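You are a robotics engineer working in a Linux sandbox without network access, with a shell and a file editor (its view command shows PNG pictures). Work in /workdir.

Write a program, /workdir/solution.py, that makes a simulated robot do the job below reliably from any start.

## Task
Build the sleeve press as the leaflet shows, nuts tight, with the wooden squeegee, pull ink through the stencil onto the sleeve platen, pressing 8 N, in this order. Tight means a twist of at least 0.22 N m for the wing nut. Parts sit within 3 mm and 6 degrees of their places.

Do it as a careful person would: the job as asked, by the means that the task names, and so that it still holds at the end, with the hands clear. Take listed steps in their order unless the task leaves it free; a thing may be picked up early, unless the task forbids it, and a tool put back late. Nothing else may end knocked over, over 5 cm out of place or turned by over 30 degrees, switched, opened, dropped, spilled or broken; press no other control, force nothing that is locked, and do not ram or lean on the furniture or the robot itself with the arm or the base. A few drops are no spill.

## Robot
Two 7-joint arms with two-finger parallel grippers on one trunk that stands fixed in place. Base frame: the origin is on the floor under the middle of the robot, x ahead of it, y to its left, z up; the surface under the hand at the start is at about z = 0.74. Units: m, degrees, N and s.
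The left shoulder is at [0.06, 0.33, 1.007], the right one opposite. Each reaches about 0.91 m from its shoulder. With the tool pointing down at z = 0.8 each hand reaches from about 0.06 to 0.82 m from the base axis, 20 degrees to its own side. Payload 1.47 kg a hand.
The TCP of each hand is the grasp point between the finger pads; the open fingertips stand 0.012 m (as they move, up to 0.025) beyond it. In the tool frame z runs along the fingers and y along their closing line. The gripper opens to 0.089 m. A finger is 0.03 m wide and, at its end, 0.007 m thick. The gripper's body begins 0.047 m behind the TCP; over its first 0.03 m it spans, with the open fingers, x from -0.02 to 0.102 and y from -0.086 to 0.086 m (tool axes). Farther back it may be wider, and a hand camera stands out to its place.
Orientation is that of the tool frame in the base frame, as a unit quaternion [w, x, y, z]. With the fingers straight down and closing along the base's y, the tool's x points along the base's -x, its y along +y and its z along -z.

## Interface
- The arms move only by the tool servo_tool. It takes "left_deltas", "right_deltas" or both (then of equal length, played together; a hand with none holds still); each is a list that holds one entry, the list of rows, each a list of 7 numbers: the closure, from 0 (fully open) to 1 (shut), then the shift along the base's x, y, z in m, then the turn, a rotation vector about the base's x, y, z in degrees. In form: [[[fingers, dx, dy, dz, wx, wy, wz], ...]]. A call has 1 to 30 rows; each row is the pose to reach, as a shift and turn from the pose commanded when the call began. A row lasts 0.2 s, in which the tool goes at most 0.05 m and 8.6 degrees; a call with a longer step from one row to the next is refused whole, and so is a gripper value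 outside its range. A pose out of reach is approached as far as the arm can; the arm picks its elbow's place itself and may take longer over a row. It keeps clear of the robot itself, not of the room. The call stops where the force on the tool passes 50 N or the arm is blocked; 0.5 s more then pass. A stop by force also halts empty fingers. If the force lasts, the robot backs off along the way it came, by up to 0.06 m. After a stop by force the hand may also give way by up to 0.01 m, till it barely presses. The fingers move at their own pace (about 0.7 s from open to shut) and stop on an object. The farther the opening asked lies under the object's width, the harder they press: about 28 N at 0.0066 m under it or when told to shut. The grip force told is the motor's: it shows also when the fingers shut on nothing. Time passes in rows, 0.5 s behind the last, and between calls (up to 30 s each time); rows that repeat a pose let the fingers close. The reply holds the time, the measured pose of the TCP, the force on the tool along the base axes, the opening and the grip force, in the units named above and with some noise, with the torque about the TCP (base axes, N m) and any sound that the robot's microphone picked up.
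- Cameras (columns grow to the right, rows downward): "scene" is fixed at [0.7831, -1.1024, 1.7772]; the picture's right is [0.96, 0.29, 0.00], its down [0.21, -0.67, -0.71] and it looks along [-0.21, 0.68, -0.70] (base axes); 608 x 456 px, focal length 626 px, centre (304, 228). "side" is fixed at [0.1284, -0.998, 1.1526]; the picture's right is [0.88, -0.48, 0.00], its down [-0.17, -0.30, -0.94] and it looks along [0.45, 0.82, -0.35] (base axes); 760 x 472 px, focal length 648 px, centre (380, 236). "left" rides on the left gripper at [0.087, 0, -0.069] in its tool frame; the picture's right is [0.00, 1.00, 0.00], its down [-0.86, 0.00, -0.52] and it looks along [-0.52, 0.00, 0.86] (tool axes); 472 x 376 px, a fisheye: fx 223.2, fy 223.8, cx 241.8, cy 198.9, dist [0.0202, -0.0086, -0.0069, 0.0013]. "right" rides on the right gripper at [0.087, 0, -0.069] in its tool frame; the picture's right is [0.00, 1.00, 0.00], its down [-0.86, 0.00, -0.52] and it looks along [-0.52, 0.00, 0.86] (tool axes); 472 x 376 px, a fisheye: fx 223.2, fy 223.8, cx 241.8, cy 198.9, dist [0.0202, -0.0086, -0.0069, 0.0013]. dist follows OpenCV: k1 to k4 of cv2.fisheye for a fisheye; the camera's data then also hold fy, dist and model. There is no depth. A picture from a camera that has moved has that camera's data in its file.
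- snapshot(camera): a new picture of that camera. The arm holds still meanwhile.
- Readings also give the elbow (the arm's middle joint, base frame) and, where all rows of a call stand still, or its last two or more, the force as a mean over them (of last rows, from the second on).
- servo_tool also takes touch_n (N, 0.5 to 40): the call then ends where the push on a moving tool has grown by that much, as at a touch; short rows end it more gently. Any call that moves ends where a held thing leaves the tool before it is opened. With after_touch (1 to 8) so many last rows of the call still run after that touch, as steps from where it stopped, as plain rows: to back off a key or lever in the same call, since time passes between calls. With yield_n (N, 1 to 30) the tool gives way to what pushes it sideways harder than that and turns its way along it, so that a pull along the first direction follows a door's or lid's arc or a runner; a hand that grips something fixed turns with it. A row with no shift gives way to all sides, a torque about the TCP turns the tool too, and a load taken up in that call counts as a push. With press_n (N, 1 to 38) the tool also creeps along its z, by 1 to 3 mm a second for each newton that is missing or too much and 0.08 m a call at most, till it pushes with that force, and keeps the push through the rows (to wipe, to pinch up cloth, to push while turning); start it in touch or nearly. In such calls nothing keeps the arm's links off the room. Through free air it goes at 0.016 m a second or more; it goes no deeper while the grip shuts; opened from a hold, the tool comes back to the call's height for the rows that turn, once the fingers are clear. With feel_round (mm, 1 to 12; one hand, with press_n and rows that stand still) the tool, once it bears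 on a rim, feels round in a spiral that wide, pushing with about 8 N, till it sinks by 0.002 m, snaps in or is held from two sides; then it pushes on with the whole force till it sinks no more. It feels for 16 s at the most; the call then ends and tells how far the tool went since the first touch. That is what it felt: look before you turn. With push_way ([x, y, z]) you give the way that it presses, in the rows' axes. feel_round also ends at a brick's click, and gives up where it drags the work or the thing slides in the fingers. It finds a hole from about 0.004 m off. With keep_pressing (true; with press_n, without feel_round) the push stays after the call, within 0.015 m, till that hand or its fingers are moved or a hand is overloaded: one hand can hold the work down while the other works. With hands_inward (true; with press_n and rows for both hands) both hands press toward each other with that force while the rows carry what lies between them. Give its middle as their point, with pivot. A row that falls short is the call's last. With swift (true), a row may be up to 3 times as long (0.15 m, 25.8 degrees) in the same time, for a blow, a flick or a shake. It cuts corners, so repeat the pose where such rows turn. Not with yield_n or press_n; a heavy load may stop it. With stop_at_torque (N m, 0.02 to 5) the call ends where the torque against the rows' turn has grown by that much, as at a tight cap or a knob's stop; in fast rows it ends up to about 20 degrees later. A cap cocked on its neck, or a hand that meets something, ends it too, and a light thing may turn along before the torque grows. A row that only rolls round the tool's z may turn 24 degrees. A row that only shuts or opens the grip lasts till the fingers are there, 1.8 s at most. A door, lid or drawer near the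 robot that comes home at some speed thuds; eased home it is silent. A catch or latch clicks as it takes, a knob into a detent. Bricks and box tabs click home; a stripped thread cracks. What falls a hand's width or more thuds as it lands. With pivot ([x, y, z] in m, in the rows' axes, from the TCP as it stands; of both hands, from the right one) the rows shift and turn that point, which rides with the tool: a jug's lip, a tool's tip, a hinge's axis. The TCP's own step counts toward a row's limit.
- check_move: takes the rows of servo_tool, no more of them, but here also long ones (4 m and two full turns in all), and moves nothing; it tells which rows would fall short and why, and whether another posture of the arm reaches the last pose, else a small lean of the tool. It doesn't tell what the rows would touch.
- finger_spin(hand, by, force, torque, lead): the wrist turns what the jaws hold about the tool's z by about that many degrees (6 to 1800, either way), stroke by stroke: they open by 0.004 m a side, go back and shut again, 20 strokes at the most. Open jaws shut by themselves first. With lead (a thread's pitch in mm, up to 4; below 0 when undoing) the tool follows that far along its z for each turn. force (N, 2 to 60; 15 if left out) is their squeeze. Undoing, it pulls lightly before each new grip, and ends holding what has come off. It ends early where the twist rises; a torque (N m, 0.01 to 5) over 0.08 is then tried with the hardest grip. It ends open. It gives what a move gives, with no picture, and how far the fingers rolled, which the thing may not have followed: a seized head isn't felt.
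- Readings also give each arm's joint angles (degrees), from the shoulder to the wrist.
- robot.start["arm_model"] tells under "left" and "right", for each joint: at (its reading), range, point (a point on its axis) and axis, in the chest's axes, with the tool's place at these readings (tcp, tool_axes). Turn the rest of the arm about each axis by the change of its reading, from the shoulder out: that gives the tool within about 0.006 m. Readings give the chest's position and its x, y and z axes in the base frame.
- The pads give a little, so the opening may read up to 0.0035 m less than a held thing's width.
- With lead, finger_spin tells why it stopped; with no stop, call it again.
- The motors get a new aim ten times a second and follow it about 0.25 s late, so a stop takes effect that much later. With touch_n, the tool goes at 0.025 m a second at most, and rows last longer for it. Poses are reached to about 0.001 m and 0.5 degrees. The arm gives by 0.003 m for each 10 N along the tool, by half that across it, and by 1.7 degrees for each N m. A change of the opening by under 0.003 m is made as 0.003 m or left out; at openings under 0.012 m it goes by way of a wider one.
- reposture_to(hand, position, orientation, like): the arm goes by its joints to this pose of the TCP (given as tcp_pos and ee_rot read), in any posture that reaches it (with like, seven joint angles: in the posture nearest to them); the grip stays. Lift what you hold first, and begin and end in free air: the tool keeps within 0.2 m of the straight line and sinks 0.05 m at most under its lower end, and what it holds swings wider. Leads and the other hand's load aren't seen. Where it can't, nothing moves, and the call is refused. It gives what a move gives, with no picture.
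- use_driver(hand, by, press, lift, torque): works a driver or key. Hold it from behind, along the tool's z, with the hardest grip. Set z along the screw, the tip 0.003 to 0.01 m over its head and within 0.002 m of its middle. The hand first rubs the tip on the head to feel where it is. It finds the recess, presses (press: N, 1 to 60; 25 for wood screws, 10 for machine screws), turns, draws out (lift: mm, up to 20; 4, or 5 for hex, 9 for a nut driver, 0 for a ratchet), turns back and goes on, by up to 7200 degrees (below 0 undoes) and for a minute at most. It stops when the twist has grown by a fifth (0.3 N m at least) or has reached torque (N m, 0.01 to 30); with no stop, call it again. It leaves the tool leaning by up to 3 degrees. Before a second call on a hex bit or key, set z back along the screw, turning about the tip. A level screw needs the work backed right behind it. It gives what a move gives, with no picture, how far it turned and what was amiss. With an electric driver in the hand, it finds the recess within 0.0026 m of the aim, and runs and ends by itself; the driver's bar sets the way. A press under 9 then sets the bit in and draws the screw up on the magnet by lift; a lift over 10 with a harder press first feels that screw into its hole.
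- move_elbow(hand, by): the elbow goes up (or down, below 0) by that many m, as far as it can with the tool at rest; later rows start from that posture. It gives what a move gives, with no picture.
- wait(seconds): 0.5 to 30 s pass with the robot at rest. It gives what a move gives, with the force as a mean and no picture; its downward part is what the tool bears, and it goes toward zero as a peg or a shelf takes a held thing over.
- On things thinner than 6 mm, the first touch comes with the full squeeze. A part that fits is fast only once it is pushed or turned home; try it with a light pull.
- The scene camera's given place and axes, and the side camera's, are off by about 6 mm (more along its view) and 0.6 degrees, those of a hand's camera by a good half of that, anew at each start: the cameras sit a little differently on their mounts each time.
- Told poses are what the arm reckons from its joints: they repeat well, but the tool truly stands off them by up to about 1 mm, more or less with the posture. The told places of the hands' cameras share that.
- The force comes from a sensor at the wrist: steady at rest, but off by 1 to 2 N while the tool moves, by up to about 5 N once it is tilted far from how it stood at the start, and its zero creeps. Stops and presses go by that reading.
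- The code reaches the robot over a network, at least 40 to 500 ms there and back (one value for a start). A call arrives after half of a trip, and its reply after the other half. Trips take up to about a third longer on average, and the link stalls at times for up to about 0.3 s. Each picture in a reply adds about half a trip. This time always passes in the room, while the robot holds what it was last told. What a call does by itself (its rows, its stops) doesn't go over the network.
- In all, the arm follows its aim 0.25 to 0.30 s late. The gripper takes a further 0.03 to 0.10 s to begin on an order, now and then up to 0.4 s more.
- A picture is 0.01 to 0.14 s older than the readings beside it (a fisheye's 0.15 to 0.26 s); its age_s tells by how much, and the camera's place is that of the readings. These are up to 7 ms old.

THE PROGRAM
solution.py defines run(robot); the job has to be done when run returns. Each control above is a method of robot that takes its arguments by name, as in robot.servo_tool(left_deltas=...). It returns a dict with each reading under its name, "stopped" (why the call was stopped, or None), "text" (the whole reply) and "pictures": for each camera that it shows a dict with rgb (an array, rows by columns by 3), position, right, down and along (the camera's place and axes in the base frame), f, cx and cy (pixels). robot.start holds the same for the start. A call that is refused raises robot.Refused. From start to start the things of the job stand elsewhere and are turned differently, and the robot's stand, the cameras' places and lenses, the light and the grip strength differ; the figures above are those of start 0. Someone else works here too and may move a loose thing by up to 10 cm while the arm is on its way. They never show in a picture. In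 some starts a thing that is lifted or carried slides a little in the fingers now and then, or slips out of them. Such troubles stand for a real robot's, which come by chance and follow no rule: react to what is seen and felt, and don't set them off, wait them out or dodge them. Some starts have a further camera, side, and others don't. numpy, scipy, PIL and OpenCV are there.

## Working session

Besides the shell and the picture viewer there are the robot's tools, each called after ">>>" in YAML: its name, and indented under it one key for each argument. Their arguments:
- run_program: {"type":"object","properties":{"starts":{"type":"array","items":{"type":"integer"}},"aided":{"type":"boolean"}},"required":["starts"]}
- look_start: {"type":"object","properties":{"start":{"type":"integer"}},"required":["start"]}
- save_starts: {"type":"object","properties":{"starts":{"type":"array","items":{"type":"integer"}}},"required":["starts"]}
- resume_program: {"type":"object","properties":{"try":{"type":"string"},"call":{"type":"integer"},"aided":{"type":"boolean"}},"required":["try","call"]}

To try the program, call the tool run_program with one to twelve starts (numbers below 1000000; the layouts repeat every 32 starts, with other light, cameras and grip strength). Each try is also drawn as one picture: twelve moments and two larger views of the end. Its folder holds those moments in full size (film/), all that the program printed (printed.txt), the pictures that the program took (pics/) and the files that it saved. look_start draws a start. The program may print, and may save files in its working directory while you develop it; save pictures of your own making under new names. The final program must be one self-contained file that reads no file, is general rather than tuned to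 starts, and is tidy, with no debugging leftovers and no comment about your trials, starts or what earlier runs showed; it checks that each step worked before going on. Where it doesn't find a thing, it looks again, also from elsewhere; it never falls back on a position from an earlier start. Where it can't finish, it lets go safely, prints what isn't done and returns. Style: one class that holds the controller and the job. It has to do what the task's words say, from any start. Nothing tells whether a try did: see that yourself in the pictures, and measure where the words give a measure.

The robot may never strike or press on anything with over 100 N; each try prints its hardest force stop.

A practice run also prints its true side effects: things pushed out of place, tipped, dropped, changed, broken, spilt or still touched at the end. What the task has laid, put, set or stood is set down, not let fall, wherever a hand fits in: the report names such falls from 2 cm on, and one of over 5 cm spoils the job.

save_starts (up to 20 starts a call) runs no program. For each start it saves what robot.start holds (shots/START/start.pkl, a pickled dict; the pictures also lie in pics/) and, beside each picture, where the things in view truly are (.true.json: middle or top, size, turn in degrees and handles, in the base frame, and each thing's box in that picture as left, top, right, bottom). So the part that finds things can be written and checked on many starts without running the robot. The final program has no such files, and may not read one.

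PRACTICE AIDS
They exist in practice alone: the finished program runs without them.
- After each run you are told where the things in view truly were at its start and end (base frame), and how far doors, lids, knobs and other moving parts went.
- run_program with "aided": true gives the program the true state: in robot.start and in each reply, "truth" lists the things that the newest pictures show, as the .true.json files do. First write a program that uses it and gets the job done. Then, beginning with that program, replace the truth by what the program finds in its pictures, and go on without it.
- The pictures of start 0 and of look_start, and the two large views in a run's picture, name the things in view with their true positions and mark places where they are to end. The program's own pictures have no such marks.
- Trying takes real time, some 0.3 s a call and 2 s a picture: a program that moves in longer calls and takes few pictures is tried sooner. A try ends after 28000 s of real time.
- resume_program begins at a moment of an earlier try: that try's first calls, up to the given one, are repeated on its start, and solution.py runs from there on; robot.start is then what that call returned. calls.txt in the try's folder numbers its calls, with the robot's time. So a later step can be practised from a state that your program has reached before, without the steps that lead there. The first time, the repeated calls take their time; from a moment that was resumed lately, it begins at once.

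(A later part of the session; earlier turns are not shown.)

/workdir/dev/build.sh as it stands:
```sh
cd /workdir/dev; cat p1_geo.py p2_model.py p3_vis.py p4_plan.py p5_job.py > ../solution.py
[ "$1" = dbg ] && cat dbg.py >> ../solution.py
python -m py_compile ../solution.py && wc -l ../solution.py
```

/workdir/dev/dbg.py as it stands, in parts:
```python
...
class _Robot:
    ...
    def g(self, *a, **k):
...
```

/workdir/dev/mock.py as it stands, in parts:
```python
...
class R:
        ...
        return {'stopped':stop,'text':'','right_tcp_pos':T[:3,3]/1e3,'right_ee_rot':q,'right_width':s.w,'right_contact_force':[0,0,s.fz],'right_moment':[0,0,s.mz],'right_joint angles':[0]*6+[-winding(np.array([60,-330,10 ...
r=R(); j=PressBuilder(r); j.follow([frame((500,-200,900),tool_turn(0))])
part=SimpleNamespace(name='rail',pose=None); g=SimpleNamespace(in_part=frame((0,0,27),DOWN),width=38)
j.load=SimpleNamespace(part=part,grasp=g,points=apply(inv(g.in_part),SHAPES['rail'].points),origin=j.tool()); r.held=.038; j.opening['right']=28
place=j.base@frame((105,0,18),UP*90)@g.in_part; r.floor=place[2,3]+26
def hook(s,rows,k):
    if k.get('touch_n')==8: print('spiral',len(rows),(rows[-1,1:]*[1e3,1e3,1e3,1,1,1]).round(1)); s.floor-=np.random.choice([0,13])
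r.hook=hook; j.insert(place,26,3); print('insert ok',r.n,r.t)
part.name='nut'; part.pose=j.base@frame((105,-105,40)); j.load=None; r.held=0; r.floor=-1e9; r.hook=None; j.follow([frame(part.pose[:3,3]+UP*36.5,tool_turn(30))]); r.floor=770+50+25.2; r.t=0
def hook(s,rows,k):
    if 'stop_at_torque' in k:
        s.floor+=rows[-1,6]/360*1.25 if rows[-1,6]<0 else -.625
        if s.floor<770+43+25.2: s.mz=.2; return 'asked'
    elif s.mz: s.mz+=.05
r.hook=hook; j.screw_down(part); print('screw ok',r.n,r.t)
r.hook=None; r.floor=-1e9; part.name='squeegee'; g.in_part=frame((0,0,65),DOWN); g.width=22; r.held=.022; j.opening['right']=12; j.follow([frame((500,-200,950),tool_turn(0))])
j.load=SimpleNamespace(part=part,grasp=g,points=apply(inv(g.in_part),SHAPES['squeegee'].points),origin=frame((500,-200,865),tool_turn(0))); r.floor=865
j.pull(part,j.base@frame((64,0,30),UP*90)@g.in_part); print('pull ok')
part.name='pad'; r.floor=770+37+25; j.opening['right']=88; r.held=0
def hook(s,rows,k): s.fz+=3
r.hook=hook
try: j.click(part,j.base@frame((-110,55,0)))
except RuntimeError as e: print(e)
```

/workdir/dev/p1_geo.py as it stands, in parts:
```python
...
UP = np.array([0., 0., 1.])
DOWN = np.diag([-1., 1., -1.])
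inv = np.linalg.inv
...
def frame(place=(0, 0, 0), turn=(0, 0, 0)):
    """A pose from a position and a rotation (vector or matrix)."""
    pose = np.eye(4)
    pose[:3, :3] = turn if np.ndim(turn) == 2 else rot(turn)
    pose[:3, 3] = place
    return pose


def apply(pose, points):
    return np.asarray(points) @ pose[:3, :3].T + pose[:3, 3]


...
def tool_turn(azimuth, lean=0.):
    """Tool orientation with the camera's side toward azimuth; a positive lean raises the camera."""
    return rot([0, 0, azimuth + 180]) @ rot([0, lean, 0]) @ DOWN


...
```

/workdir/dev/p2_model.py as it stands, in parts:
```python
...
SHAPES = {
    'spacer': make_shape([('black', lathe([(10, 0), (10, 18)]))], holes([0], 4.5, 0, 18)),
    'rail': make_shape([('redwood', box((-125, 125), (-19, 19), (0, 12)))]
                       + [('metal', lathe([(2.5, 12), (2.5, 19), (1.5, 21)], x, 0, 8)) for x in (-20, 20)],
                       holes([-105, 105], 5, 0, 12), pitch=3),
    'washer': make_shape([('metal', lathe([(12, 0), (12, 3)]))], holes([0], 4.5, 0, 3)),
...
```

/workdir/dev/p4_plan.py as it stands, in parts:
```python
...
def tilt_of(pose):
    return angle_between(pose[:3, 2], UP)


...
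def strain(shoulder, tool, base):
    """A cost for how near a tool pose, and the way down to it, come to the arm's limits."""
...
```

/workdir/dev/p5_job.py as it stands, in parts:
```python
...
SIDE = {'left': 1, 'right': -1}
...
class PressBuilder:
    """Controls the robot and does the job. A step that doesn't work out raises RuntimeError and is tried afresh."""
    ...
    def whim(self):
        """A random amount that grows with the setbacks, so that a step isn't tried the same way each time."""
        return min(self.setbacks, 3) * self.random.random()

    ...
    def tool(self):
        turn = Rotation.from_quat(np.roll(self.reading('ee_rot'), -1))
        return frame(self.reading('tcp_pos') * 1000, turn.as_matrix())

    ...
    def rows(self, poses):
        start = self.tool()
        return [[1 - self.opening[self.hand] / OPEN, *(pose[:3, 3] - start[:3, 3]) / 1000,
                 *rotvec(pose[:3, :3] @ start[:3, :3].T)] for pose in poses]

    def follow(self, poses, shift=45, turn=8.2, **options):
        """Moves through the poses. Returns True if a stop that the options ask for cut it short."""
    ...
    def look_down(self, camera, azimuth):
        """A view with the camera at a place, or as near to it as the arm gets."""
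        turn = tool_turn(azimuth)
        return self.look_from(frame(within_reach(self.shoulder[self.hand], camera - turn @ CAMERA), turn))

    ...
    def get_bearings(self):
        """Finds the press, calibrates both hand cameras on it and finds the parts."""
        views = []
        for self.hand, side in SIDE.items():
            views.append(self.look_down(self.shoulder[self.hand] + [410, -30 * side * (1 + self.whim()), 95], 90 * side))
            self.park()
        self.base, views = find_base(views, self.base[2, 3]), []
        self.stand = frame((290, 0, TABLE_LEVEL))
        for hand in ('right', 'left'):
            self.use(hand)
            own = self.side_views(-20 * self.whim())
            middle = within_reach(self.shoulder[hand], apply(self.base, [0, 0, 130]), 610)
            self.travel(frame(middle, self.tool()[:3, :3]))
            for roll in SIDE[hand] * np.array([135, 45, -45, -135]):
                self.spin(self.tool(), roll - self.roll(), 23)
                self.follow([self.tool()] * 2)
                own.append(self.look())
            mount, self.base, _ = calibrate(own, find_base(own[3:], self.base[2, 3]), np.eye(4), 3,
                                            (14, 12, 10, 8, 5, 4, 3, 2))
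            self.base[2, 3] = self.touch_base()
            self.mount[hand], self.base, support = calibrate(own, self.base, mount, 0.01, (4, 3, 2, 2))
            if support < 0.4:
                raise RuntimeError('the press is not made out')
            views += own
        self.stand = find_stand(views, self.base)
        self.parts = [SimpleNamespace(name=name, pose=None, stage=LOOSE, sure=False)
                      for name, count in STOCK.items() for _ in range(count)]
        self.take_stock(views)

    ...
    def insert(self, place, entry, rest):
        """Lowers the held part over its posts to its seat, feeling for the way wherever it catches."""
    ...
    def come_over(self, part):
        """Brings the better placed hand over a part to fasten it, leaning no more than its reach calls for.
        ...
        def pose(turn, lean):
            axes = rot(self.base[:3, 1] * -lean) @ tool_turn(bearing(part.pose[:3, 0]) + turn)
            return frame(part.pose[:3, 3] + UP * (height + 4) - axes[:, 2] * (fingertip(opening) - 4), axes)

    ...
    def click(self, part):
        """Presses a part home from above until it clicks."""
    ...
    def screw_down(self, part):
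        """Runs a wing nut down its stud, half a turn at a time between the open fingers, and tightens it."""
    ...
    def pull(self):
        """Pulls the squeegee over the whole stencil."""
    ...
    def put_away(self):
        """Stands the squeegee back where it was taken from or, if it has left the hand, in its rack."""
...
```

```bash
cd /workdir && python - <<'EOF'
s = open('dev/p5_job.py').read()
a='''            views.append(self.look_down(self.shoulder[self.hand] + [410, -30 * side * (1 + self.whim()), 95], 90 * side))
'''
b='''            inward = -30 * side * (1 + self.whim())
            views.append(self.look_down(self.shoulder[self.hand] + [410, inward, 95], 90 * side))
'''
assert a in s
open('dev/p5_job.py','w').write(s.replace(a,b))
s=open('dev/mock.py').read()
s=s[:s.index("r=R(); j=")]+'''r=R(); j=PressBuilder(r); j.follow([frame((500,-200,900),tool_turn(0))])
part=SimpleNamespace(name='rail',pose=None,stage=0); g=SimpleNamespace(in_part=frame((0,0,27),DOWN),width=38)
j.load=SimpleNamespace(part=part,grasp=g,points=apply(inv(g.in_part),SHAPES['rail'].points),origin=j.tool()); r.held=.038; j.opening['right']=28
place=j.base@frame((105,0,18),UP*90)@g.in_part; r.floor=place[2,3]+26
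def hook(s,rows,k):
    if k.get('touch_n')==8: s.floor-=np.random.choice([0,13,13])
r.hook=hook; j.insert(place,26,3); print('insert ok',r.n,r.t)
part.name='nut'; part.pose=j.base@frame((105,-105,40)); j.load=None; r.held=0; r.floor=-1e9; r.hook=None; j.follow([frame(part.pose[:3,3]+UP*36.5,tool_turn(30))]); r.floor=770+50+25.2; r.t=0
def hook(s,rows,k):
    if 'stop_at_torque' in k:
        s.floor+=rows[-1,6]/360*1.25 if rows[-1,6]<0 else -.625
        if s.floor<770+43+25.2: s.mz=.2; return 'asked'
    elif s.mz: s.mz+=.05
r.hook=hook; j.screw_down(part); print('screw ok',r.n,r.t,part.stage)
r.hook=None; r.floor=-1e9; part.name='squeegee'; part.stage=0; g.in_part=frame((0,0,65),DOWN); g.width=22; r.held=.022; j.opening['right']=12; j.follow([frame((500,-200,950),tool_turn(0))])
j.load=SimpleNamespace(part=part,grasp=g,points=apply(inv(g.in_part),SHAPES['squeegee'].points),origin=frame((500,-200,865),tool_turn(0))); r.floor=865
j.fetch=lambda n,goals: j.base@goals[0]@g.in_part
def hook(s,rows,k): s.fz=k.get('press_n',0)
r.hook=hook
j.pull(); print('pull ok'); j.confirm=lambda p:0; j.put_away(); print('away')
part.name='pad'; r.floor=770+37+25; j.opening['right']=88; r.held=0; part.pose=j.base@frame((-110,-55,0))
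def hook(s,rows,k): s.fz+=3
r.hook=hook
try: j.click(part)
except RuntimeError as e: print(e)
j.go_over=lambda p:0; j.rise=lambda:0; j.use=lambda h:setattr(j,'hand',h); j.sight=lambda p:0; j.sight_base=lambda v:0
for bx,by in((621,-90),(621,-40),(621,10),(571,110),(421,-90)):
  j.base=frame((bx,by,770)); o=[]
  for n,p,y in(('nut',(105,-105,40),0),('nut',(105,105,40),0),('fork',(105,0,30),90),('pad',(-110,55,0),0)):
    for h in SIDE:
      j.hand=h; part.name=n; part.pose=j.base@frame(p,UP*y); t=j.come_over(part); o.append('%s %s>%s %.0f(%.0f)'%(n,h[0],j.hand[0],180-tilt_of(t),strain(j.shoulder[j.hand],t,j.base)))
  print(bx,by,o)
'''
open('dev/mock.py','w').write(s)
EOF
bash dev/build.sh; cd dev; head -12 mk.py; python mock.py; (python t25.py 0 > /tmp/a.txt & python t25.py 1 > /tmp/b.txt; wait); grep -c . /tmp/a.txt /tmp/b.txt; grep -h FAIL /tmp/a.txt /tmp/b.txt | cut -c1-330
```

```text
1612 ../solution.py
import glob
exec(''.join(open(f).read() for f in sorted(glob.glob('/workdir/dev/p[1-5]_*.py'))))
from data import *
def toolpose(r,h):
    w,x,y,z=r[h+'_ee_rot']; return frame(np.array(r[h+'_tcp_pos'])*1e3,Rotation.from_quat([x,y,z,w]).as_matrix())
def mkview(l,mount=np.eye(4)):
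    v=make_view(l['pic'],mount); v.tag=l['tag']; v.truth=l['r'].get('truth'); v.h=l['cam']
    if l['cam'] in('left','right'):
        T=toolpose(l['r'],l['cam']); f,r=gripper_boxes(*[l['r'][l['cam']+'_width']*1e3]*2); v.tool=T
        for b in f+r[:5]: paint(v.usable,project(v,apply(T,lattice(b,12))),0,4)
    return v
def crop(v,c,size,px=240,objs=(),gain=1.0,img=None):
insert ok 14 44.400000000000006
nut tightened with 0.45 N m
screw ok 92 117.89999999999999 0
/tmp/a.txt:16
/tmp/b.txt:16
4 5s 14 spac:l-14>64/12(3),L0(0) spac:L0(0) rail:R0(0) wash:R0(2) wash:R14(3) nut:r-7>69/14(3),R0(0) nut:**FAIL(0,0,0,72) fork:l0>69/22(6),L0(0) rise:R0(0) plat:L0(0) pad:l-26>58/6(2),L0(0) pad:l-26>58/8(2),L0(0) scre:L0(0) sque:L0(0)
10 4s 14 spac:L7(1) spac:r-7>69/14(4),R7(1) rail:R21(4) wash:R0(2) wash:R14(6) nut:r-7>69/14(3),R0(1) nut:r-7>69/14(4),L7(1) fork:l-26>58/19(4),R14(1) rise:R0(0) plat:R0(0) pad:**FAIL(0,0,0,118) pad:r-26>58/6(3),L0(0) scre:L0(0) sque:L21(2)
3 5s 14 spac:L0(0) spac:R7(1) rail:R0(0) wash:R0(2) wash:R7(3) nut:**FAIL(0,0,0,82) nut:l-7>69/14(2),L0(0) fork:r-26>46/18(4),L0(0) rise:R0(1) plat:L0(0) pad:l-26>58/6(2),L0(0) pad:l-26>58/6(2),L0(0) scre:L0(0) sque:L0(0)
13 4s 14 spac:L0(0) spac:r-26>46/18(6),L7(1) rail:R28(5) wash:R7(3) wash:r0>0/0(2),L0(3) nut:r-7>69/14(3),L0(0) nut:r-7>69/14(2),L0(1) fork:L0(1) rise:R0(0) plat:L0(0) pad:**FAIL(0,0,0,54) pad:l-26>58/6(2),L0(0) scre:L0(0) sque:L0(0)
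19 4s 14 spac:R7(1) spac:L28(4) rail:R28(4) wash:R7(3) wash:r0>0/0(2),L0(4) nut:r0>0/90(19),r-7>69/14(2),R7(1) nut:**FAIL(0,0,0,56) fork:l-7>69/14(4),L14(1) rise:R0(0) plat:R0(0) pad:l-26>58/6(4),L0(0) pad:l-26>58/6(2),L0(0) scre:L0(0) sque:L7(1)
23 5s 14 spac:l-26>46/18(3),L0(0) spac:R0(0) rail:R14(2) wash:R0(2) wash:r0>0/0(2),L0(3) nut:r-7>69/14(2),R0(0) nut:**FAIL(0,0,0,82) fork:l0>69/21(7),L0(0) rise:R0(0) plat:R0(0) pad:l-26>58/6(4),L0(0) pad:l-26>58/6(2),L0(0) scre:L0(0) sque:L0(0)Traceback (most recent call last):
  File "/workdir/dev/mock.py", line 36, in <module>
    j.pull(); print('pull ok'); j.confirm=lambda p:0; j.put_away(); print('away')
    ~~~~~~^^
TypeError: PressBuilder.pull() missing 2 required positional arguments: 'part' and 'place'
```

```bash
cd /workdir && mv dev/p5_old.py dev/old_p5.txt && cd dev && python mock.py
```

```text
insert ok 18 58.60000000000001
wing nut tightened with 0.45 N m
screw ok 99 122.4 2
stroke pulled with 8.0 N
pull ok
away
it does not click home
621 -90 ['nut l>r 0(0)', 'nut r>r 0(0)', 'nut l>l 6(3)', 'nut r>r 10(3)', 'fork l>r 0(3)', 'fork r>r 0(3)', 'pad l>l 0(0)', 'pad r>r 0(0)']
621 -40 ['nut l>r 0(1)', 'nut r>r 0(1)', 'nut l>l 2(3)', 'nut r>l 2(3)', 'fork l>r 4(3)', 'fork r>r 4(3)', 'pad l>l 0(0)', 'pad r>r 0(0)']
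621 10 ['nut l>r 0(2)', 'nut r>r 0(2)', 'nut l>l 0(2)', 'nut r>l 0(2)', 'fork l>l 8(2)', 'fork r>r 10(2)', 'pad l>l 0(0)', 'pad r>r 0(0)']
571 110 ['nut l>l 0(1)', 'nut r>r 0(2)', 'nut l>l 0(0)', 'nut r>l 0(0)', 'fork l>l 0(0)', 'fork r>l 0(0)', 'pad l>l 0(0)', 'pad r>r 0(0)']
421 -90 ['nut l>l 0(2)', 'nut r>r 0(0)', 'nut l>l 0(0)', 'nut r>r 0(0)', 'fork l>l 0(0)', 'fork r>r 0(0)', 'pad l>l 0(0)', 'pad r>r 0(0)']
```

```bash
cd /workdir && bash dev/build.sh dbg
```

```text
1684 ../solution.py
```

>>> run_program:
  starts: [0,3,5,8,10,13,17,19,20,21]
  aided: true

```text
start 0: the program ran to its end; ended at 1618 s after 942 calls; force stops 0; side effects: none; picture: runs/027_start0/film.png
truly, at the start (base frame, m): rail spacer middle [0.388, -0.295, 0.761], turned 10.0 degrees; rail washer middle [0.581, -0.455, 0.762], turned -90.0 degrees; rail spacer middle [0.38, -0.399, 0.761], turned -22.0 degrees; rail washer middle [0.581, -0.511, 0.762], turned -90.0 degrees; register rail middle [0.745, -0.399, 0.759], turned -22.0 degrees; platen riser middle [0.521, -0.387, 0.761], turned -90.0 degrees; sleeve platen middle [0.521, -0.298, 0.758], turned -90.0 degrees; sleeve screen middle [0.565, 0.265, 0.769], turned -90.0 degrees; wing nut middle [0.529, -0.522, 0.76], turned -140.0 degrees; screen pad middle [0.355, -0.048, 0.767], turned 102.0 degrees; wing nut middle [0.387, -0.482, 0.76], turned 144.0 degrees; screen pad middle [0.372, 0.152, 0.767], turned -39.0 degrees; register fork middle [0.381, 0.296, 0.76], turned -54.0 degrees; wooden squeegee middle [0.477, 0.139, 0.789], turned 23.0 degrees; press base middle [0.521, -0.09, 0.783], turned -90.0 degrees; press board middle [0.521, -0.09, 0.755], turned -90.0 degrees
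truly, at the end (base frame, m): rail spacer middle [0.627, -0.194, 0.779], turned 0.0 degrees; rail washer middle [0.626, -0.194, 0.802], turned -89.0 degrees; rail spacer middle [0.627, 0.015, 0.779], turned -23.0 degrees; rail washer middle [0.627, 0.016, 0.801], turned -82.0 degrees; register rail middle [0.627, -0.09, 0.798], turned 90.0 degrees; platen riser middle [0.518, -0.089, 0.779], turned -90.0 degrees; sleeve platen middle [0.517, -0.09, 0.793], turned -90.0 degrees; sleeve screen middle [0.526, -0.09, 0.809], turned -90.0 degrees; wing nut middle [0.627, -0.194, 0.813], turned -125.0 degrees; screen pad middle [0.413, -0.145, 0.792], turned 147.0 degrees; wing nut middle [0.626, 0.015, 0.813], turned 107.0 degrees; screen pad middle [0.412, -0.035, 0.792], turned 169.0 degrees; register fork middle [0.627, -0.09, 0.812], turned 91.0 degrees; wooden squeegee middle [0.478, 0.138, 0.789], turned 23.0 degrees
fitting a spacer: the grip missed
wing nut tightened with 0.56 N m
fitting a nut: it does not go down
wing nut tightened with 0.44 N m
fitting a screen: it does not go down
stroke pulled with 6.1 N
Done.
t=1618 calls=942 pics=167 cpu=49 mem=270

start 3: the program ran to its end; ended at 1484 s after 914 calls; force stops 0; side effects: none; picture: runs/027_start3/film.png
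truly, at the start (base frame, m): rail spacer middle [0.317, -0.3, 0.761], turned -170.0 degrees; rail washer middle [0.531, -0.305, 0.762], turned -90.0 degrees; rail spacer middle [0.44, -0.318, 0.761], turned 162.0 degrees; rail washer middle [0.531, -0.361, 0.762], turned -90.0 degrees; register rail middle [0.596, -0.245, 0.762], turned -90.0 degrees; platen riser middle [0.487, -0.31, 0.761], turned 0.0 degrees; sleeve platen middle [0.471, -0.148, 0.758], turned -90.0 degrees; sleeve screen middle [0.515, 0.415, 0.769], turned -90.0 degrees; wing nut middle [0.297, -0.086, 0.749], turned 128.0 degrees; screen pad middle [0.335, 0.24, 0.767], turned 169.0 degrees; wing nut middle [0.382, -0.28, 0.76], turned -74.0 degrees; screen pad middle [0.368, 0.49, 0.767], turned -122.0 degrees; register fork middle [0.349, 0.362, 0.76], turned -73.0 degrees; wooden squeegee middle [0.449, 0.271, 0.789], turned 142.0 degrees; press base middle [0.471, 0.06, 0.783], turned -90.0 degrees; press board middle [0.471, 0.06, 0.755], turned -90.0 degrees
truly, at the end (base frame, m): rail spacer middle [0.575, 0.165, 0.779], turned -157.0 degrees; rail washer middle [0.576, -0.045, 0.802], turned -92.0 degrees; rail spacer middle [0.575, -0.046, 0.779], turned 167.0 degrees; rail washer middle [0.576, 0.164, 0.801], turned -35.0 degrees; register rail middle [0.576, 0.06, 0.798], turned -90.0 degrees; platen riser middle [0.467, 0.059, 0.779], turned -90.0 degrees; sleeve platen middle [0.466, 0.059, 0.793], turned -90.0 degrees; sleeve screen middle [0.476, 0.06, 0.809], turned -90.0 degrees; wing nut middle [0.575, 0.165, 0.813], turned 158.0 degrees; screen pad middle [0.361, 0.005, 0.792], turned -68.0 degrees; wing nut middle [0.575, -0.045, 0.813], turned -127.0 degrees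; screen pad middle [0.361, 0.115, 0.792], turned 129.0 degrees; register fork middle [0.576, 0.06, 0.812], turned 90.0 degrees; wooden squeegee middle [0.449, 0.271, 0.789], turned 143.0 degrees; red t-shirt middle [0.51, -0.637, 0.766], its own corners (two of the hem, then the upper outer ends) [[0.503, -0.655, 0.741], [0.561, -0.621, 0.741], [0.597, -0.599, 0.745], [0.437, -0.703, 0.741]], the middle of its top edge [0.625, -0.636, 0.741], 24% lying open
fitting a nut: it had to be pushed free first
fitting a nut: the grip missed
fitting a nut: the grip missed
wing nut tightened with 0.48 N m
wing nut tightened with 0.48 N m
stroke pulled with 9.9 N
Done.
t=1484 calls=914 pics=168 cpu=53 mem=269

start 5: the program ran to its end; ended at 1680 s after 865 calls; force stops 0; side effects: none; picture: runs/027_start5/film.png
truly, at the start (base frame, m): rail spacer middle [0.59, -0.42, 0.761], turned 124.0 degrees; rail washer middle [0.631, -0.405, 0.762], turned -90.0 degrees; rail spacer middle [0.409, -0.33, 0.761], turned -76.0 degrees; rail washer middle [0.631, -0.461, 0.762], turned -90.0 degrees; register rail middle [0.696, -0.345, 0.762], turned -90.0 degrees; platen riser middle [0.571, -0.337, 0.761], turned -90.0 degrees; sleeve platen middle [0.571, -0.248, 0.758], turned -90.0 degrees; sleeve screen middle [0.615, 0.315, 0.769], turned -90.0 degrees; wing nut middle [0.41, -0.389, 0.76], turned 139.0 degrees; screen pad middle [0.427, 0.133, 0.767], turned -19.0 degrees; wing nut middle [0.492, -0.487, 0.76], turned 150.0 degrees; screen pad middle [0.405, 0.357, 0.767], turned -64.0 degrees; register fork middle [0.403, 0.237, 0.758], turned -165.0 degrees; wooden squeegee middle [0.536, 0.145, 0.789], turned 148.0 degrees; press base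 middle [0.571, -0.04, 0.783], turned -90.0 degrees; press board middle [0.571, -0.04, 0.755], turned -90.0 degrees
truly, at the end (base frame, m): rail spacer middle [0.676, 0.065, 0.779], turned 110.0 degrees; rail washer middle [0.676, -0.144, 0.802], turned -92.0 degrees; rail spacer middle [0.676, -0.145, 0.779], turned -77.0 degrees; rail washer middle [0.676, 0.065, 0.801], turned -89.0 degrees; register rail middle [0.676, -0.04, 0.798], turned -90.0 degrees; platen riser middle [0.567, -0.04, 0.779], turned -90.0 degrees; sleeve platen middle [0.566, -0.039, 0.793], turned -90.0 degrees; sleeve screen middle [0.575, -0.04, 0.809], turned -90.0 degrees; wing nut middle [0.676, -0.145, 0.813], turned -178.0 degrees; screen pad middle [0.462, -0.095, 0.792], turned -90.0 degrees; wing nut middle [0.676, 0.065, 0.813], turned 150.0 degrees; screen pad middle [0.462, 0.015, 0.792], turned 3.0 degrees; register fork middle [0.676, -0.04, 0.812], turned -90.0 degrees; wooden squeegee middle [0.536, 0.145, 0.789], turned 149.0 degrees
wing nut tightened with 0.42 N m
fitting a nut: it does not go down
wing nut tightened with 0.43 N m
fitting a pad: the grip missed
stroke pulled with 7.6 N
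Done.
t=1680 calls=865 pics=157 cpu=43 mem=268

start 8: the program ran to its end; ended at 534 s after 378 calls; force stops 0; side effects: none; picture: runs/027_start8/film.png
truly, at the start (base frame, m): rail spacer middle [0.499, -0.426, 0.761], turned -132.0 degrees; rail washer middle [0.631, -0.355, 0.762], turned -90.0 degrees; rail spacer middle [0.518, -0.334, 0.761], turned -163.0 degrees; rail washer middle [0.631, -0.411, 0.762], turned -90.0 degrees; register rail middle [0.758, -0.269, 0.761], turned 3.0 degrees; platen riser middle [0.423, -0.359, 0.761], turned 173.0 degrees; sleeve platen middle [0.498, -0.203, 0.758], turned 88.0 degrees; sleeve screen middle [0.615, 0.365, 0.769], turned -90.0 degrees; wing nut middle [0.57, -0.313, 0.76], turned -50.0 degrees; screen pad middle [0.408, 0.288, 0.767], turned -170.0 degrees; wing nut middle [0.616, -0.169, 0.76], turned 154.0 degrees; screen pad middle [0.477, 0.395, 0.767], turned -116.0 degrees; register fork middle [0.432, 0.208, 0.76], turned -90.0 degrees; wooden squeegee middle [0.611, 0.22, 0.789], turned -90.0 degrees; press base middle [0.571, 0.01, 0.783], turned -90.0 degrees; press board middle [0.571, 0.01, 0.755], turned -90.0 degrees
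truly, at the end (base frame, m): rail spacer middle [0.675, 0.115, 0.779], turned -105.0 degrees; rail washer middle [0.631, -0.355, 0.762], turned -90.0 degrees; rail spacer middle [0.675, -0.094, 0.779], turned -150.0 degrees; rail washer middle [0.631, -0.411, 0.762], turned -90.0 degrees; register rail middle [0.676, 0.009, 0.798], turned 90.0 degrees; platen riser middle [0.423, -0.359, 0.761], turned 173.0 degrees; sleeve platen middle [0.498, -0.203, 0.758], turned 88.0 degrees; sleeve screen middle [0.615, 0.365, 0.769], turned -90.0 degrees; wing nut middle [0.572, -0.315, 0.76], turned -50.0 degrees; screen pad middle [0.408, 0.285, 0.767], turned -90.0 degrees; wing nut middle [0.618, -0.17, 0.76], turned 154.0 degrees; screen pad middle [0.478, 0.394, 0.767], turned -49.0 degrees; register fork middle [0.432, 0.208, 0.76], turned -90.0 degrees; wooden squeegee middle [0.611, 0.22, 0.789], turned -90.0 degrees; press base middle [0.571, 0.01, 0.783], turned -90.0 degrees; press board middle [0.571, 0.01, 0.755], turned -90.0 degrees
fitting a washer: it had to be pushed free first
fitting a washer: it is not where it was
fitting a washer: it had to be pushed free first
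fitting a washer: it had to be pushed free first
fitting a washer: it had to be pushed free first
fitting a washer: it had to be pushed free first
fitting a washer: it had to be pushed free first
fitting a washer: it is not where it was
fitting a washer: it is not where it was
fitting a washer: it had to be pushed free first
Not done: fitting a washer, fitting a washer, fitting a nut, fitting a nut, fitting a fork, fitting a riser, fitting a platen, fitting a pad, fitting a pad, fitting a screen, printing, putting the squeegee back.
t=534 calls=378 pics=88 cpu=48 mem=269

start 10: the program ran to its end; ended at 1738 s after 917 calls; force stops 0; side effects: none; picture: runs/027_start10/film.png
truly, at the start (base frame, m): rail spacer middle [0.481, -0.234, 0.761], turned 65.0 degrees; rail washer middle [0.681, -0.405, 0.762], turned -90.0 degrees; rail spacer middle [0.436, -0.033, 0.749], turned 86.0 degrees; rail washer middle [0.681, -0.461, 0.762], turned -90.0 degrees; register rail middle [0.746, -0.345, 0.762], turned -90.0 degrees; platen riser middle [0.468, -0.343, 0.761], turned -26.0 degrees; sleeve platen middle [0.621, -0.248, 0.758], turned -90.0 degrees; sleeve screen middle [0.665, 0.315, 0.769], turned -90.0 degrees; wing nut middle [0.464, -0.443, 0.76], turned -35.0 degrees; screen pad middle [0.604, 0.142, 0.767], turned 0.0 degrees; wing nut middle [0.625, -0.359, 0.76], turned -72.0 degrees; screen pad middle [0.507, 0.201, 0.767], turned -89.0 degrees; register fork middle [0.457, 0.38, 0.758], turned 174.0 degrees; wooden squeegee middle [0.661, 0.17, 0.789], turned -90.0 degrees; press base middle [0.621, -0.04, 0.783], turned -90.0 degrees; press board middle [0.621, -0.04, 0.755], turned -90.0 degrees
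truly, at the end (base frame, m): rail spacer middle [0.726, -0.146, 0.779], turned -22.0 degrees; rail washer middle [0.726, -0.146, 0.802], turned 38.0 degrees; rail spacer middle [0.726, 0.064, 0.779], turned -80.0 degrees; rail washer middle [0.726, 0.064, 0.801], turned -128.0 degrees; register rail middle [0.726, -0.041, 0.798], turned 90.0 degrees; sleeve platen middle [0.616, -0.041, 0.793], turned -90.0 degrees; sleeve screen middle [0.626, -0.041, 0.809], turned -90.0 degrees; wing nut middle [0.726, 0.065, 0.813], turned 118.0 degrees; screen pad middle [0.512, -0.095, 0.792], turned 88.0 degrees; wing nut middle [0.726, -0.145, 0.813], turned -147.0 degrees; screen pad middle [0.512, 0.015, 0.792], turned -99.0 degrees; register fork middle [0.726, -0.041, 0.812], turned 90.0 degrees; wooden squeegee middle [0.662, 0.171, 0.789], turned -89.0 degrees
fitting a rail: it does not go down
fitting a nut: the grip missed
wing nut tightened with 0.42 N m
wing nut tightened with 0.66 N m
stroke pulled with 7.9 N
Done.
t=1738 calls=917 pics=162 cpu=47 mem=270

start 13: the program ran to its end; ended at 1580 s after 848 calls; force stops 0; side effects: none; picture: runs/027_start13/film.png
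truly, at the start (base frame, m): rail spacer middle [0.41, -0.036, 0.761], turned 5.0 degrees; rail washer middle [0.631, -0.255, 0.762], turned -90.0 degrees; rail spacer middle [0.761, -0.278, 0.749], turned 104.0 degrees; rail washer middle [0.631, -0.311, 0.762], turned -90.0 degrees; register rail middle [0.696, -0.195, 0.762], turned -90.0 degrees; platen riser middle [0.571, -0.187, 0.761], turned -90.0 degrees; sleeve platen middle [0.571, -0.098, 0.758], turned -90.0 degrees; sleeve screen middle [0.615, 0.465, 0.769], turned -90.0 degrees; wing nut middle [0.525, -0.234, 0.76], turned -18.0 degrees; screen pad middle [0.56, 0.317, 0.767], turned -147.0 degrees; wing nut middle [0.527, -0.298, 0.76], turned 59.0 degrees; screen pad middle [0.465, 0.32, 0.767], turned -23.0 degrees; register fork middle [0.385, 0.544, 0.751], turned 87.0 degrees; wooden squeegee middle [0.611, 0.32, 0.789], turned -90.0 degrees; press base middle [0.571, 0.11, 0.783], turned -90.0 degrees; press board middle [0.571, 0.11, 0.755], turned -90.0 degrees
truly, at the end (base frame, m): rail washer middle [0.676, 0.004, 0.801], turned -97.0 degrees; rail spacer middle [0.676, 0.005, 0.779], turned -124.0 degrees; rail washer middle [0.676, 0.215, 0.802], turned -59.0 degrees; register rail middle [0.676, 0.111, 0.798], turned -90.0 degrees; platen riser middle [0.566, 0.11, 0.779], turned -90.0 degrees; sleeve platen middle [0.566, 0.11, 0.793], turned -90.0 degrees; sleeve screen middle [0.575, 0.11, 0.809], turned -90.0 degrees; wing nut middle [0.676, 0.215, 0.813], turned 153.0 degrees; screen pad middle [0.461, 0.055, 0.792], turned -117.0 degrees; wing nut middle [0.675, 0.005, 0.813], turned 133.0 degrees; screen pad middle [0.462, 0.165, 0.792], turned -102.0 degrees; register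 fork middle [0.676, 0.111, 0.812], turned 90.0 degrees; wooden squeegee middle [0.611, 0.32, 0.789], turned -89.0 degrees; red t-shirt middle [0.61, -0.587, 0.766], its own corners (two of the hem, then the upper outer ends) [[0.602, -0.605, 0.741], [0.661, -0.571, 0.741], [0.697, -0.549, 0.745], [0.537, -0.653, 0.741]], the middle of its top edge [0.725, -0.587, 0.741], 24% lying open
wing nut tightened with 0.43 N m
wing nut tightened with 0.43 N m
printing: the blade does not meet the stencil
stroke pulled with 9.2 N
Done.
t=1580 calls=848 pics=154 cpu=41 mem=269

start 17: the program ran to its end; ended at 1060 s after 582 calls; force stops 0; side effects: none; picture: runs/027_start17/film.png
truly, at the start (base frame, m): rail spacer middle [0.528, -0.431, 0.761], turned -115.0 degrees; rail washer middle [0.681, -0.455, 0.762], turned -90.0 degrees; rail spacer middle [0.476, -0.45, 0.761], turned 6.0 degrees; rail washer middle [0.681, -0.511, 0.762], turned -90.0 degrees; register rail middle [0.746, -0.395, 0.762], turned -90.0 degrees; platen riser middle [0.621, -0.387, 0.761], turned -90.0 degrees; sleeve platen middle [0.621, -0.298, 0.758], turned -90.0 degrees; sleeve screen middle [0.665, 0.265, 0.769], turned -90.0 degrees; wing nut middle [0.555, -0.507, 0.76], turned 156.0 degrees; screen pad middle [0.516, 0.158, 0.767], turned -63.0 degrees; wing nut middle [0.452, -0.521, 0.752], turned 69.0 degrees; screen pad middle [0.578, 0.139, 0.767], turned 41.0 degrees; register fork middle [0.472, 0.248, 0.76], turned -123.0 degrees; wooden squeegee middle [0.64, 0.079, 0.789], turned -2.0 degrees; press base middle [0.621, -0.09, 0.783], turned -90.0 degrees; press board middle [0.621, -0.09, 0.755], turned -90.0 degrees
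truly, at the end (base frame, m): rail spacer middle [0.727, -0.194, 0.779], turned -119.0 degrees; rail washer middle [0.727, -0.195, 0.802], turned -92.0 degrees; rail spacer middle [0.726, 0.016, 0.779], turned 53.0 degrees; rail washer middle [0.726, 0.016, 0.801], turned -59.0 degrees; register rail middle [0.727, -0.089, 0.798], turned 90.0 degrees; platen riser middle [0.622, -0.387, 0.761], turned -90.0 degrees; sleeve platen middle [0.621, -0.298, 0.758], turned -90.0 degrees; sleeve screen middle [0.665, 0.265, 0.769], turned -90.0 degrees; wing nut middle [0.726, -0.194, 0.813], turned 176.0 degrees; screen pad middle [0.519, 0.159, 0.767], turned 18.0 degrees; wing nut middle [0.441, -0.514, 0.748], turned 68.0 degrees; screen pad middle [0.579, 0.138, 0.767], turned -46.0 degrees; register fork middle [0.472, 0.248, 0.76], turned -123.0 degrees; wooden squeegee middle [0.64, 0.079, 0.789], turned -2.0 degrees
wing nut tightened with 0.54 N m
fitting a nut: it had to be pushed free first
fitting a nut: the grip missed
fitting a nut: the grip missed
fitting a nut: the grip missed
fitting a nut: the grip missed
fitting a nut: the grip missed
fitting a nut: the grip missed
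fitting a nut: the grip missed
fitting a nut: the grip missed
fitting a nut: the grip missed
Not done: fitting a nut, fitting a fork, fitting a riser, fitting a platen, fitting a pad, fitting a pad, fitting a screen, printing, putting the squeegee back.
t=1060 calls=582 pics=136 cpu=68 mem=269

start 19: the program ran to its end; ended at 1881 s after 1073 calls; force stops 0; side effects: none; picture: runs/027_start19/film.png
truly, at the start (base frame, m): rail spacer middle [0.538, -0.307, 0.761], turned -86.0 degrees; rail washer middle [0.681, -0.355, 0.762], turned -90.0 degrees; rail spacer middle [0.485, -0.356, 0.761], turned 146.0 degrees; rail washer middle [0.681, -0.411, 0.762], turned -90.0 degrees; register rail middle [0.845, -0.292, 0.759], turned 160.0 degrees; platen riser middle [0.621, -0.287, 0.761], turned -90.0 degrees; sleeve platen middle [0.5, -0.198, 0.758], turned 90.0 degrees; sleeve screen middle [0.665, 0.365, 0.769], turned -90.0 degrees; wing nut middle [0.451, -0.429, 0.75], turned 57.0 degrees; screen pad middle [0.509, 0.373, 0.767], turned -68.0 degrees; wing nut middle [0.579, -0.452, 0.749], turned -31.0 degrees; screen pad middle [0.455, 0.407, 0.767], turned 176.0 degrees; register fork middle [0.58, 0.217, 0.76], turned -73.0 degrees; wooden squeegee middle [0.661, 0.22, 0.789], turned -90.0 degrees; press base middle [0.621, 0.01, 0.783], turned -90.0 degrees; press board middle [0.621, 0.01, 0.755], turned -90.0 degrees
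truly, at the end (base frame, m): rail spacer middle [0.726, -0.095, 0.779], turned -73.0 degrees; rail washer middle [0.726, -0.095, 0.802], turned -96.0 degrees; rail spacer middle [0.726, 0.116, 0.779], turned 141.0 degrees; rail washer middle [0.725, 0.115, 0.801], turned -23.0 degrees; register rail middle [0.725, 0.01, 0.798], turned -90.0 degrees; platen riser middle [0.616, 0.011, 0.779], turned -90.0 degrees; sleeve platen middle [0.616, 0.011, 0.793], turned 90.0 degrees; sleeve screen middle [0.625, 0.009, 0.809], turned -90.0 degrees; wing nut middle [0.725, 0.115, 0.813], turned 134.0 degrees; screen pad middle [0.511, -0.045, 0.792], turned -83.0 degrees; wing nut middle [0.725, -0.095, 0.813], turned -128.0 degrees; screen pad middle [0.511, 0.065, 0.792], turned 117.0 degrees; register fork middle [0.725, 0.01, 0.812], turned 90.0 degrees; wooden squeegee middle [0.662, 0.22, 0.789], turned -90.0 degrees
fitting a nut: it had to be pushed free first
fitting a nut: it had to be pushed free first
fitting a nut: the grip missed
wing nut tightened with 0.43 N m
fitting a nut: the grip missed
fitting a nut: the grip missed
fitting a nut: the grip missed
fitting a nut: the grip missed
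fitting a nut: the grip missed
fitting a nut: the grip missed
fitting a nut: the grip missed
wing nut tightened with 0.44 N m
stroke pulled with 8.3 N
Done.
t=1881 calls=1073 pics=228 cpu=102 mem=270

start 20: the program ran to its end; ended at 1446 s after 974 calls; force stops 0; side effects: none; picture: runs/027_start20/film.png
truly, at the start (base frame, m): rail spacer middle [0.524, -0.381, 0.761], turned 165.0 degrees; rail washer middle [0.531, -0.455, 0.762], turned -90.0 degrees; rail spacer middle [0.316, -0.41, 0.761], turned -78.0 degrees; rail washer middle [0.531, -0.511, 0.762], turned -90.0 degrees; register rail middle [0.596, -0.395, 0.762], turned -90.0 degrees; platen riser middle [0.385, -0.492, 0.761], turned 7.0 degrees; sleeve platen middle [0.471, -0.298, 0.758], turned -90.0 degrees; sleeve screen middle [0.515, 0.265, 0.769], turned -90.0 degrees; wing nut middle [0.387, -0.396, 0.76], turned -91.0 degrees; screen pad middle [0.342, 0.184, 0.767], turned -4.0 degrees; wing nut middle [0.313, -0.533, 0.76], turned 158.0 degrees; screen pad middle [0.399, 0.138, 0.767], turned 80.0 degrees; register fork middle [0.32, 0.338, 0.76], turned -66.0 degrees; wooden squeegee middle [0.511, 0.12, 0.789], turned -90.0 degrees; press base middle [0.471, -0.09, 0.783], turned -90.0 degrees; press board middle [0.471, -0.09, 0.755], turned -90.0 degrees
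truly, at the end (base frame, m): rail spacer middle [0.575, -0.194, 0.779], turned 162.0 degrees; rail washer middle [0.575, -0.194, 0.802], turned -93.0 degrees; rail spacer middle [0.576, 0.016, 0.779], turned -64.0 degrees; rail washer middle [0.576, 0.016, 0.802], turned -75.0 degrees; register rail middle [0.576, -0.09, 0.798], turned -90.0 degrees; platen riser middle [0.467, -0.089, 0.779], turned 90.0 degrees; sleeve platen middle [0.467, -0.089, 0.793], turned -91.0 degrees; sleeve screen middle [0.475, -0.091, 0.809], turned -90.0 degrees; wing nut middle [0.575, -0.195, 0.813], turned -117.0 degrees; screen pad middle [0.362, -0.035, 0.792], turned -82.0 degrees; wing nut middle [0.576, 0.015, 0.813], turned -125.0 degrees; screen pad middle [0.361, -0.145, 0.792], turned -110.0 degrees; register fork middle [0.576, -0.09, 0.812], turned 90.0 degrees; wooden squeegee middle [0.512, 0.12, 0.789], turned -90.0 degrees
fitting a nut: the grip missed
wing nut tightened with 0.47 N m
wing nut tightened with 0.45 N m
fitting a fork: it had to be pushed free first
fitting a platen: stopped in row 6 (right hand): the held thing left the tool; the commanded pose is now the measured one
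fitting a pad: it had to be pushed free first
fitting a pad: it had to be pushed free first
stroke pulled with 8.4 N
Done.
t=1446 calls=974 pics=172 cpu=50 mem=269

start 21: the program ran to its end; ended at 457 s after 269 calls; force stops 0; side effects: none; picture: runs/027_start21/film.png
truly, at the start (base frame, m): rail spacer middle [0.597, -0.248, 0.761], turned -141.0 degrees; rail washer middle [0.631, -0.305, 0.762], turned -90.0 degrees; rail spacer middle [0.409, -0.019, 0.761], turned -76.0 degrees; rail washer middle [0.631, -0.361, 0.762], turned -90.0 degrees; register rail middle [0.696, -0.245, 0.762], turned -90.0 degrees; platen riser middle [0.52, -0.359, 0.761], turned -83.0 degrees; sleeve platen middle [0.571, -0.148, 0.758], turned -90.0 degrees; sleeve screen middle [0.615, 0.415, 0.769], turned -90.0 degrees; wing nut middle [0.413, -0.366, 0.758], turned 45.0 degrees; screen pad middle [0.493, 0.249, 0.767], turned -83.0 degrees; wing nut middle [0.539, -0.302, 0.76], turned -161.0 degrees; screen pad middle [0.518, 0.304, 0.767], turned -171.0 degrees; register fork middle [0.435, 0.45, 0.76], turned 160.0 degrees; wooden squeegee middle [0.562, 0.245, 0.789], turned 41.0 degrees; press base middle [0.571, 0.06, 0.783], turned -90.0 degrees; press board middle [0.571, 0.06, 0.755], turned -90.0 degrees
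truly, at the end (base frame, m): rail spacer middle [0.675, -0.045, 0.779], turned -129.0 degrees; rail washer middle [0.631, -0.305, 0.762], turned -90.0 degrees; rail spacer middle [0.676, 0.165, 0.779], turned -69.0 degrees; rail washer middle [0.631, -0.361, 0.762], turned -90.0 degrees; register rail middle [0.767, 0.001, 0.762], turned -93.0 degrees; platen riser middle [0.52, -0.359, 0.761], turned -83.0 degrees; sleeve platen middle [0.571, -0.148, 0.758], turned -90.0 degrees; sleeve screen middle [0.615, 0.415, 0.769], turned -90.0 degrees; wing nut middle [0.413, -0.366, 0.758], turned 45.0 degrees; screen pad middle [0.496, 0.249, 0.767], turned -2.0 degrees; wing nut middle [0.541, -0.302, 0.76], turned -161.0 degrees; screen pad middle [0.518, 0.303, 0.767], turned -81.0 degrees; register fork middle [0.435, 0.45, 0.76], turned 160.0 degrees; wooden squeegee middle [0.562, 0.245, 0.789], turned 41.0 degrees; press base middle [0.571, 0.06, 0.783], turned -90.0 degrees; press board middle [0.571, 0.06, 0.755], turned -90.0 degrees
fitting a rail: the hand does not get there
getting clear: the arm makes no headway
fitting a rail: it had to be pushed free first
fitting a rail: it had to be pushed free first
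fitting a rail: it had to be pushed free first
fitting a rail: it had to be pushed free first
fitting a rail: it had to be pushed free first
fitting a rail: it had to be pushed free first
fitting a rail: it had to be pushed free first
fitting a rail: it had to be pushed free first
fitting a rail: stopped in row 3 (left hand): the arm was blocked (hand on the other arm); the commanded pose is now the measured one
Not done: fitting a rail, fitting a washer, fitting a washer, fitting a nut, fitting a nut, fitting a fork, fitting a riser, fitting a platen, fitting a pad, fitting a pad, fitting a screen, printing, putting the squeegee back.
t=457 calls=269 pics=83 cpu=50 mem=269
```

```bash
cd /workdir && cp dev/p5_job.py dev/bak_p5_027.txt; ls runs/027_start3 runs/027_start3/film; cat dev/tr.sh; cat dev/lg.py
```

```text
runs/027_start3:
calls.txt
film
film.png
log.pkl
pics
printed.txt
solution.py
trace.txt

runs/027_start3/film:
00_0s.png
01_49s.png
02_85s.png
03_153s.png
04_246s.png
05_343s.png
06_534s.png
07_694s.png
08_859s.png
09_1060s.png
10_1240s.png
11_1484s.png
# tr.sh run from to : compact trace
awk -v a=$2 -v b=$3 '$1>=a && $1<=b' /workdir/runs/$1/trace.txt | grep -v "= find\|= sight_base\| find \|= inspect\| plan [a-z]*<" | sed 's/-> None //; s/cpu[0-9.]*//; s/\[ */[/g; s/  */ /g' | cut -c1-${4:-140}
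from mk import *
import json
def rundir(x): return '/workdir/runs/'+x if os.path.isdir('/workdir/runs/'+x) else sorted(glob.glob(f'/workdir/runs/{x}*'))[-1]
def load(x):
    r=rundir(x); L=[]
    with open(r+'/log.pkl','rb') as f:
        while True:
            try: L.append(pickle.load(f))
            except Exception: break
    st={}
    for l in L:
        if 'r' in l and l['m']!='check_move': st={**st,**l['r']}; l['r']=st
    return r,L
def picture(r,k):
    f=[f for f in sorted(glob.glob(r+'/pics/*.png'),key=lambda f:int(os.path.basename(f).split('_')[0])) if not os.path.basename(f).startswith('000')][k-1]
    p=json.load(open(f[:-3]+'json')); p['rgb']=cv2.imread(f)[...,::-1].copy(); return p
def after(L,n): return [l for l in L if l['m']=='after' and l['n']<=n][-1]
def viewat(r,L,n):
    l=[l for l in L if l['n']==n and l['m']=='snapshot'][0]; h=l['k']['camera']; a=[x for x in L if x['m']=='after' and x['k']=='get_bearings']
    return mkview(dict(pic=picture(r,l['pic']),tag=n,r=l['r'],cam=h),a[0]['mount'][h] if a else np.eye(4))
def snaps(L,a,b): return [l['n'] for l in L if l['m']=='snapshot' and a<=l['n']<=b]
def show(L,a,b):
    for l in L:
        if a<=l['n']<=b and l['m']=='servo_tool':
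            h=[k for k in l['k'] if k.endswith('deltas')][0][:-7]; r=l['r']; T=toolpose(r,h); B=after(L,max(l['n'],60))['base']; rows=np.array(l['k'][h+'_deltas'][0])
            print(l['n'],'%.1f'%r['time'],h[0],len(rows),'d',(rows[-1,1:4]*1e3).round(1),'at',apply(inv(B),T[:3,3]).round(1),'tw%.0f'%twist_of(T[:3,:3]),'F',r[h+'_contact_force'],'M',r[h+'_moment'],'w%.1f'%(r[h+'_width']*1e3),'q7 %.0f'%r[h+'_joint angles'][6],(r['stopped'] or '')[:45],[s for s in('thud','snap','click','crack') if s in r['text']])
```

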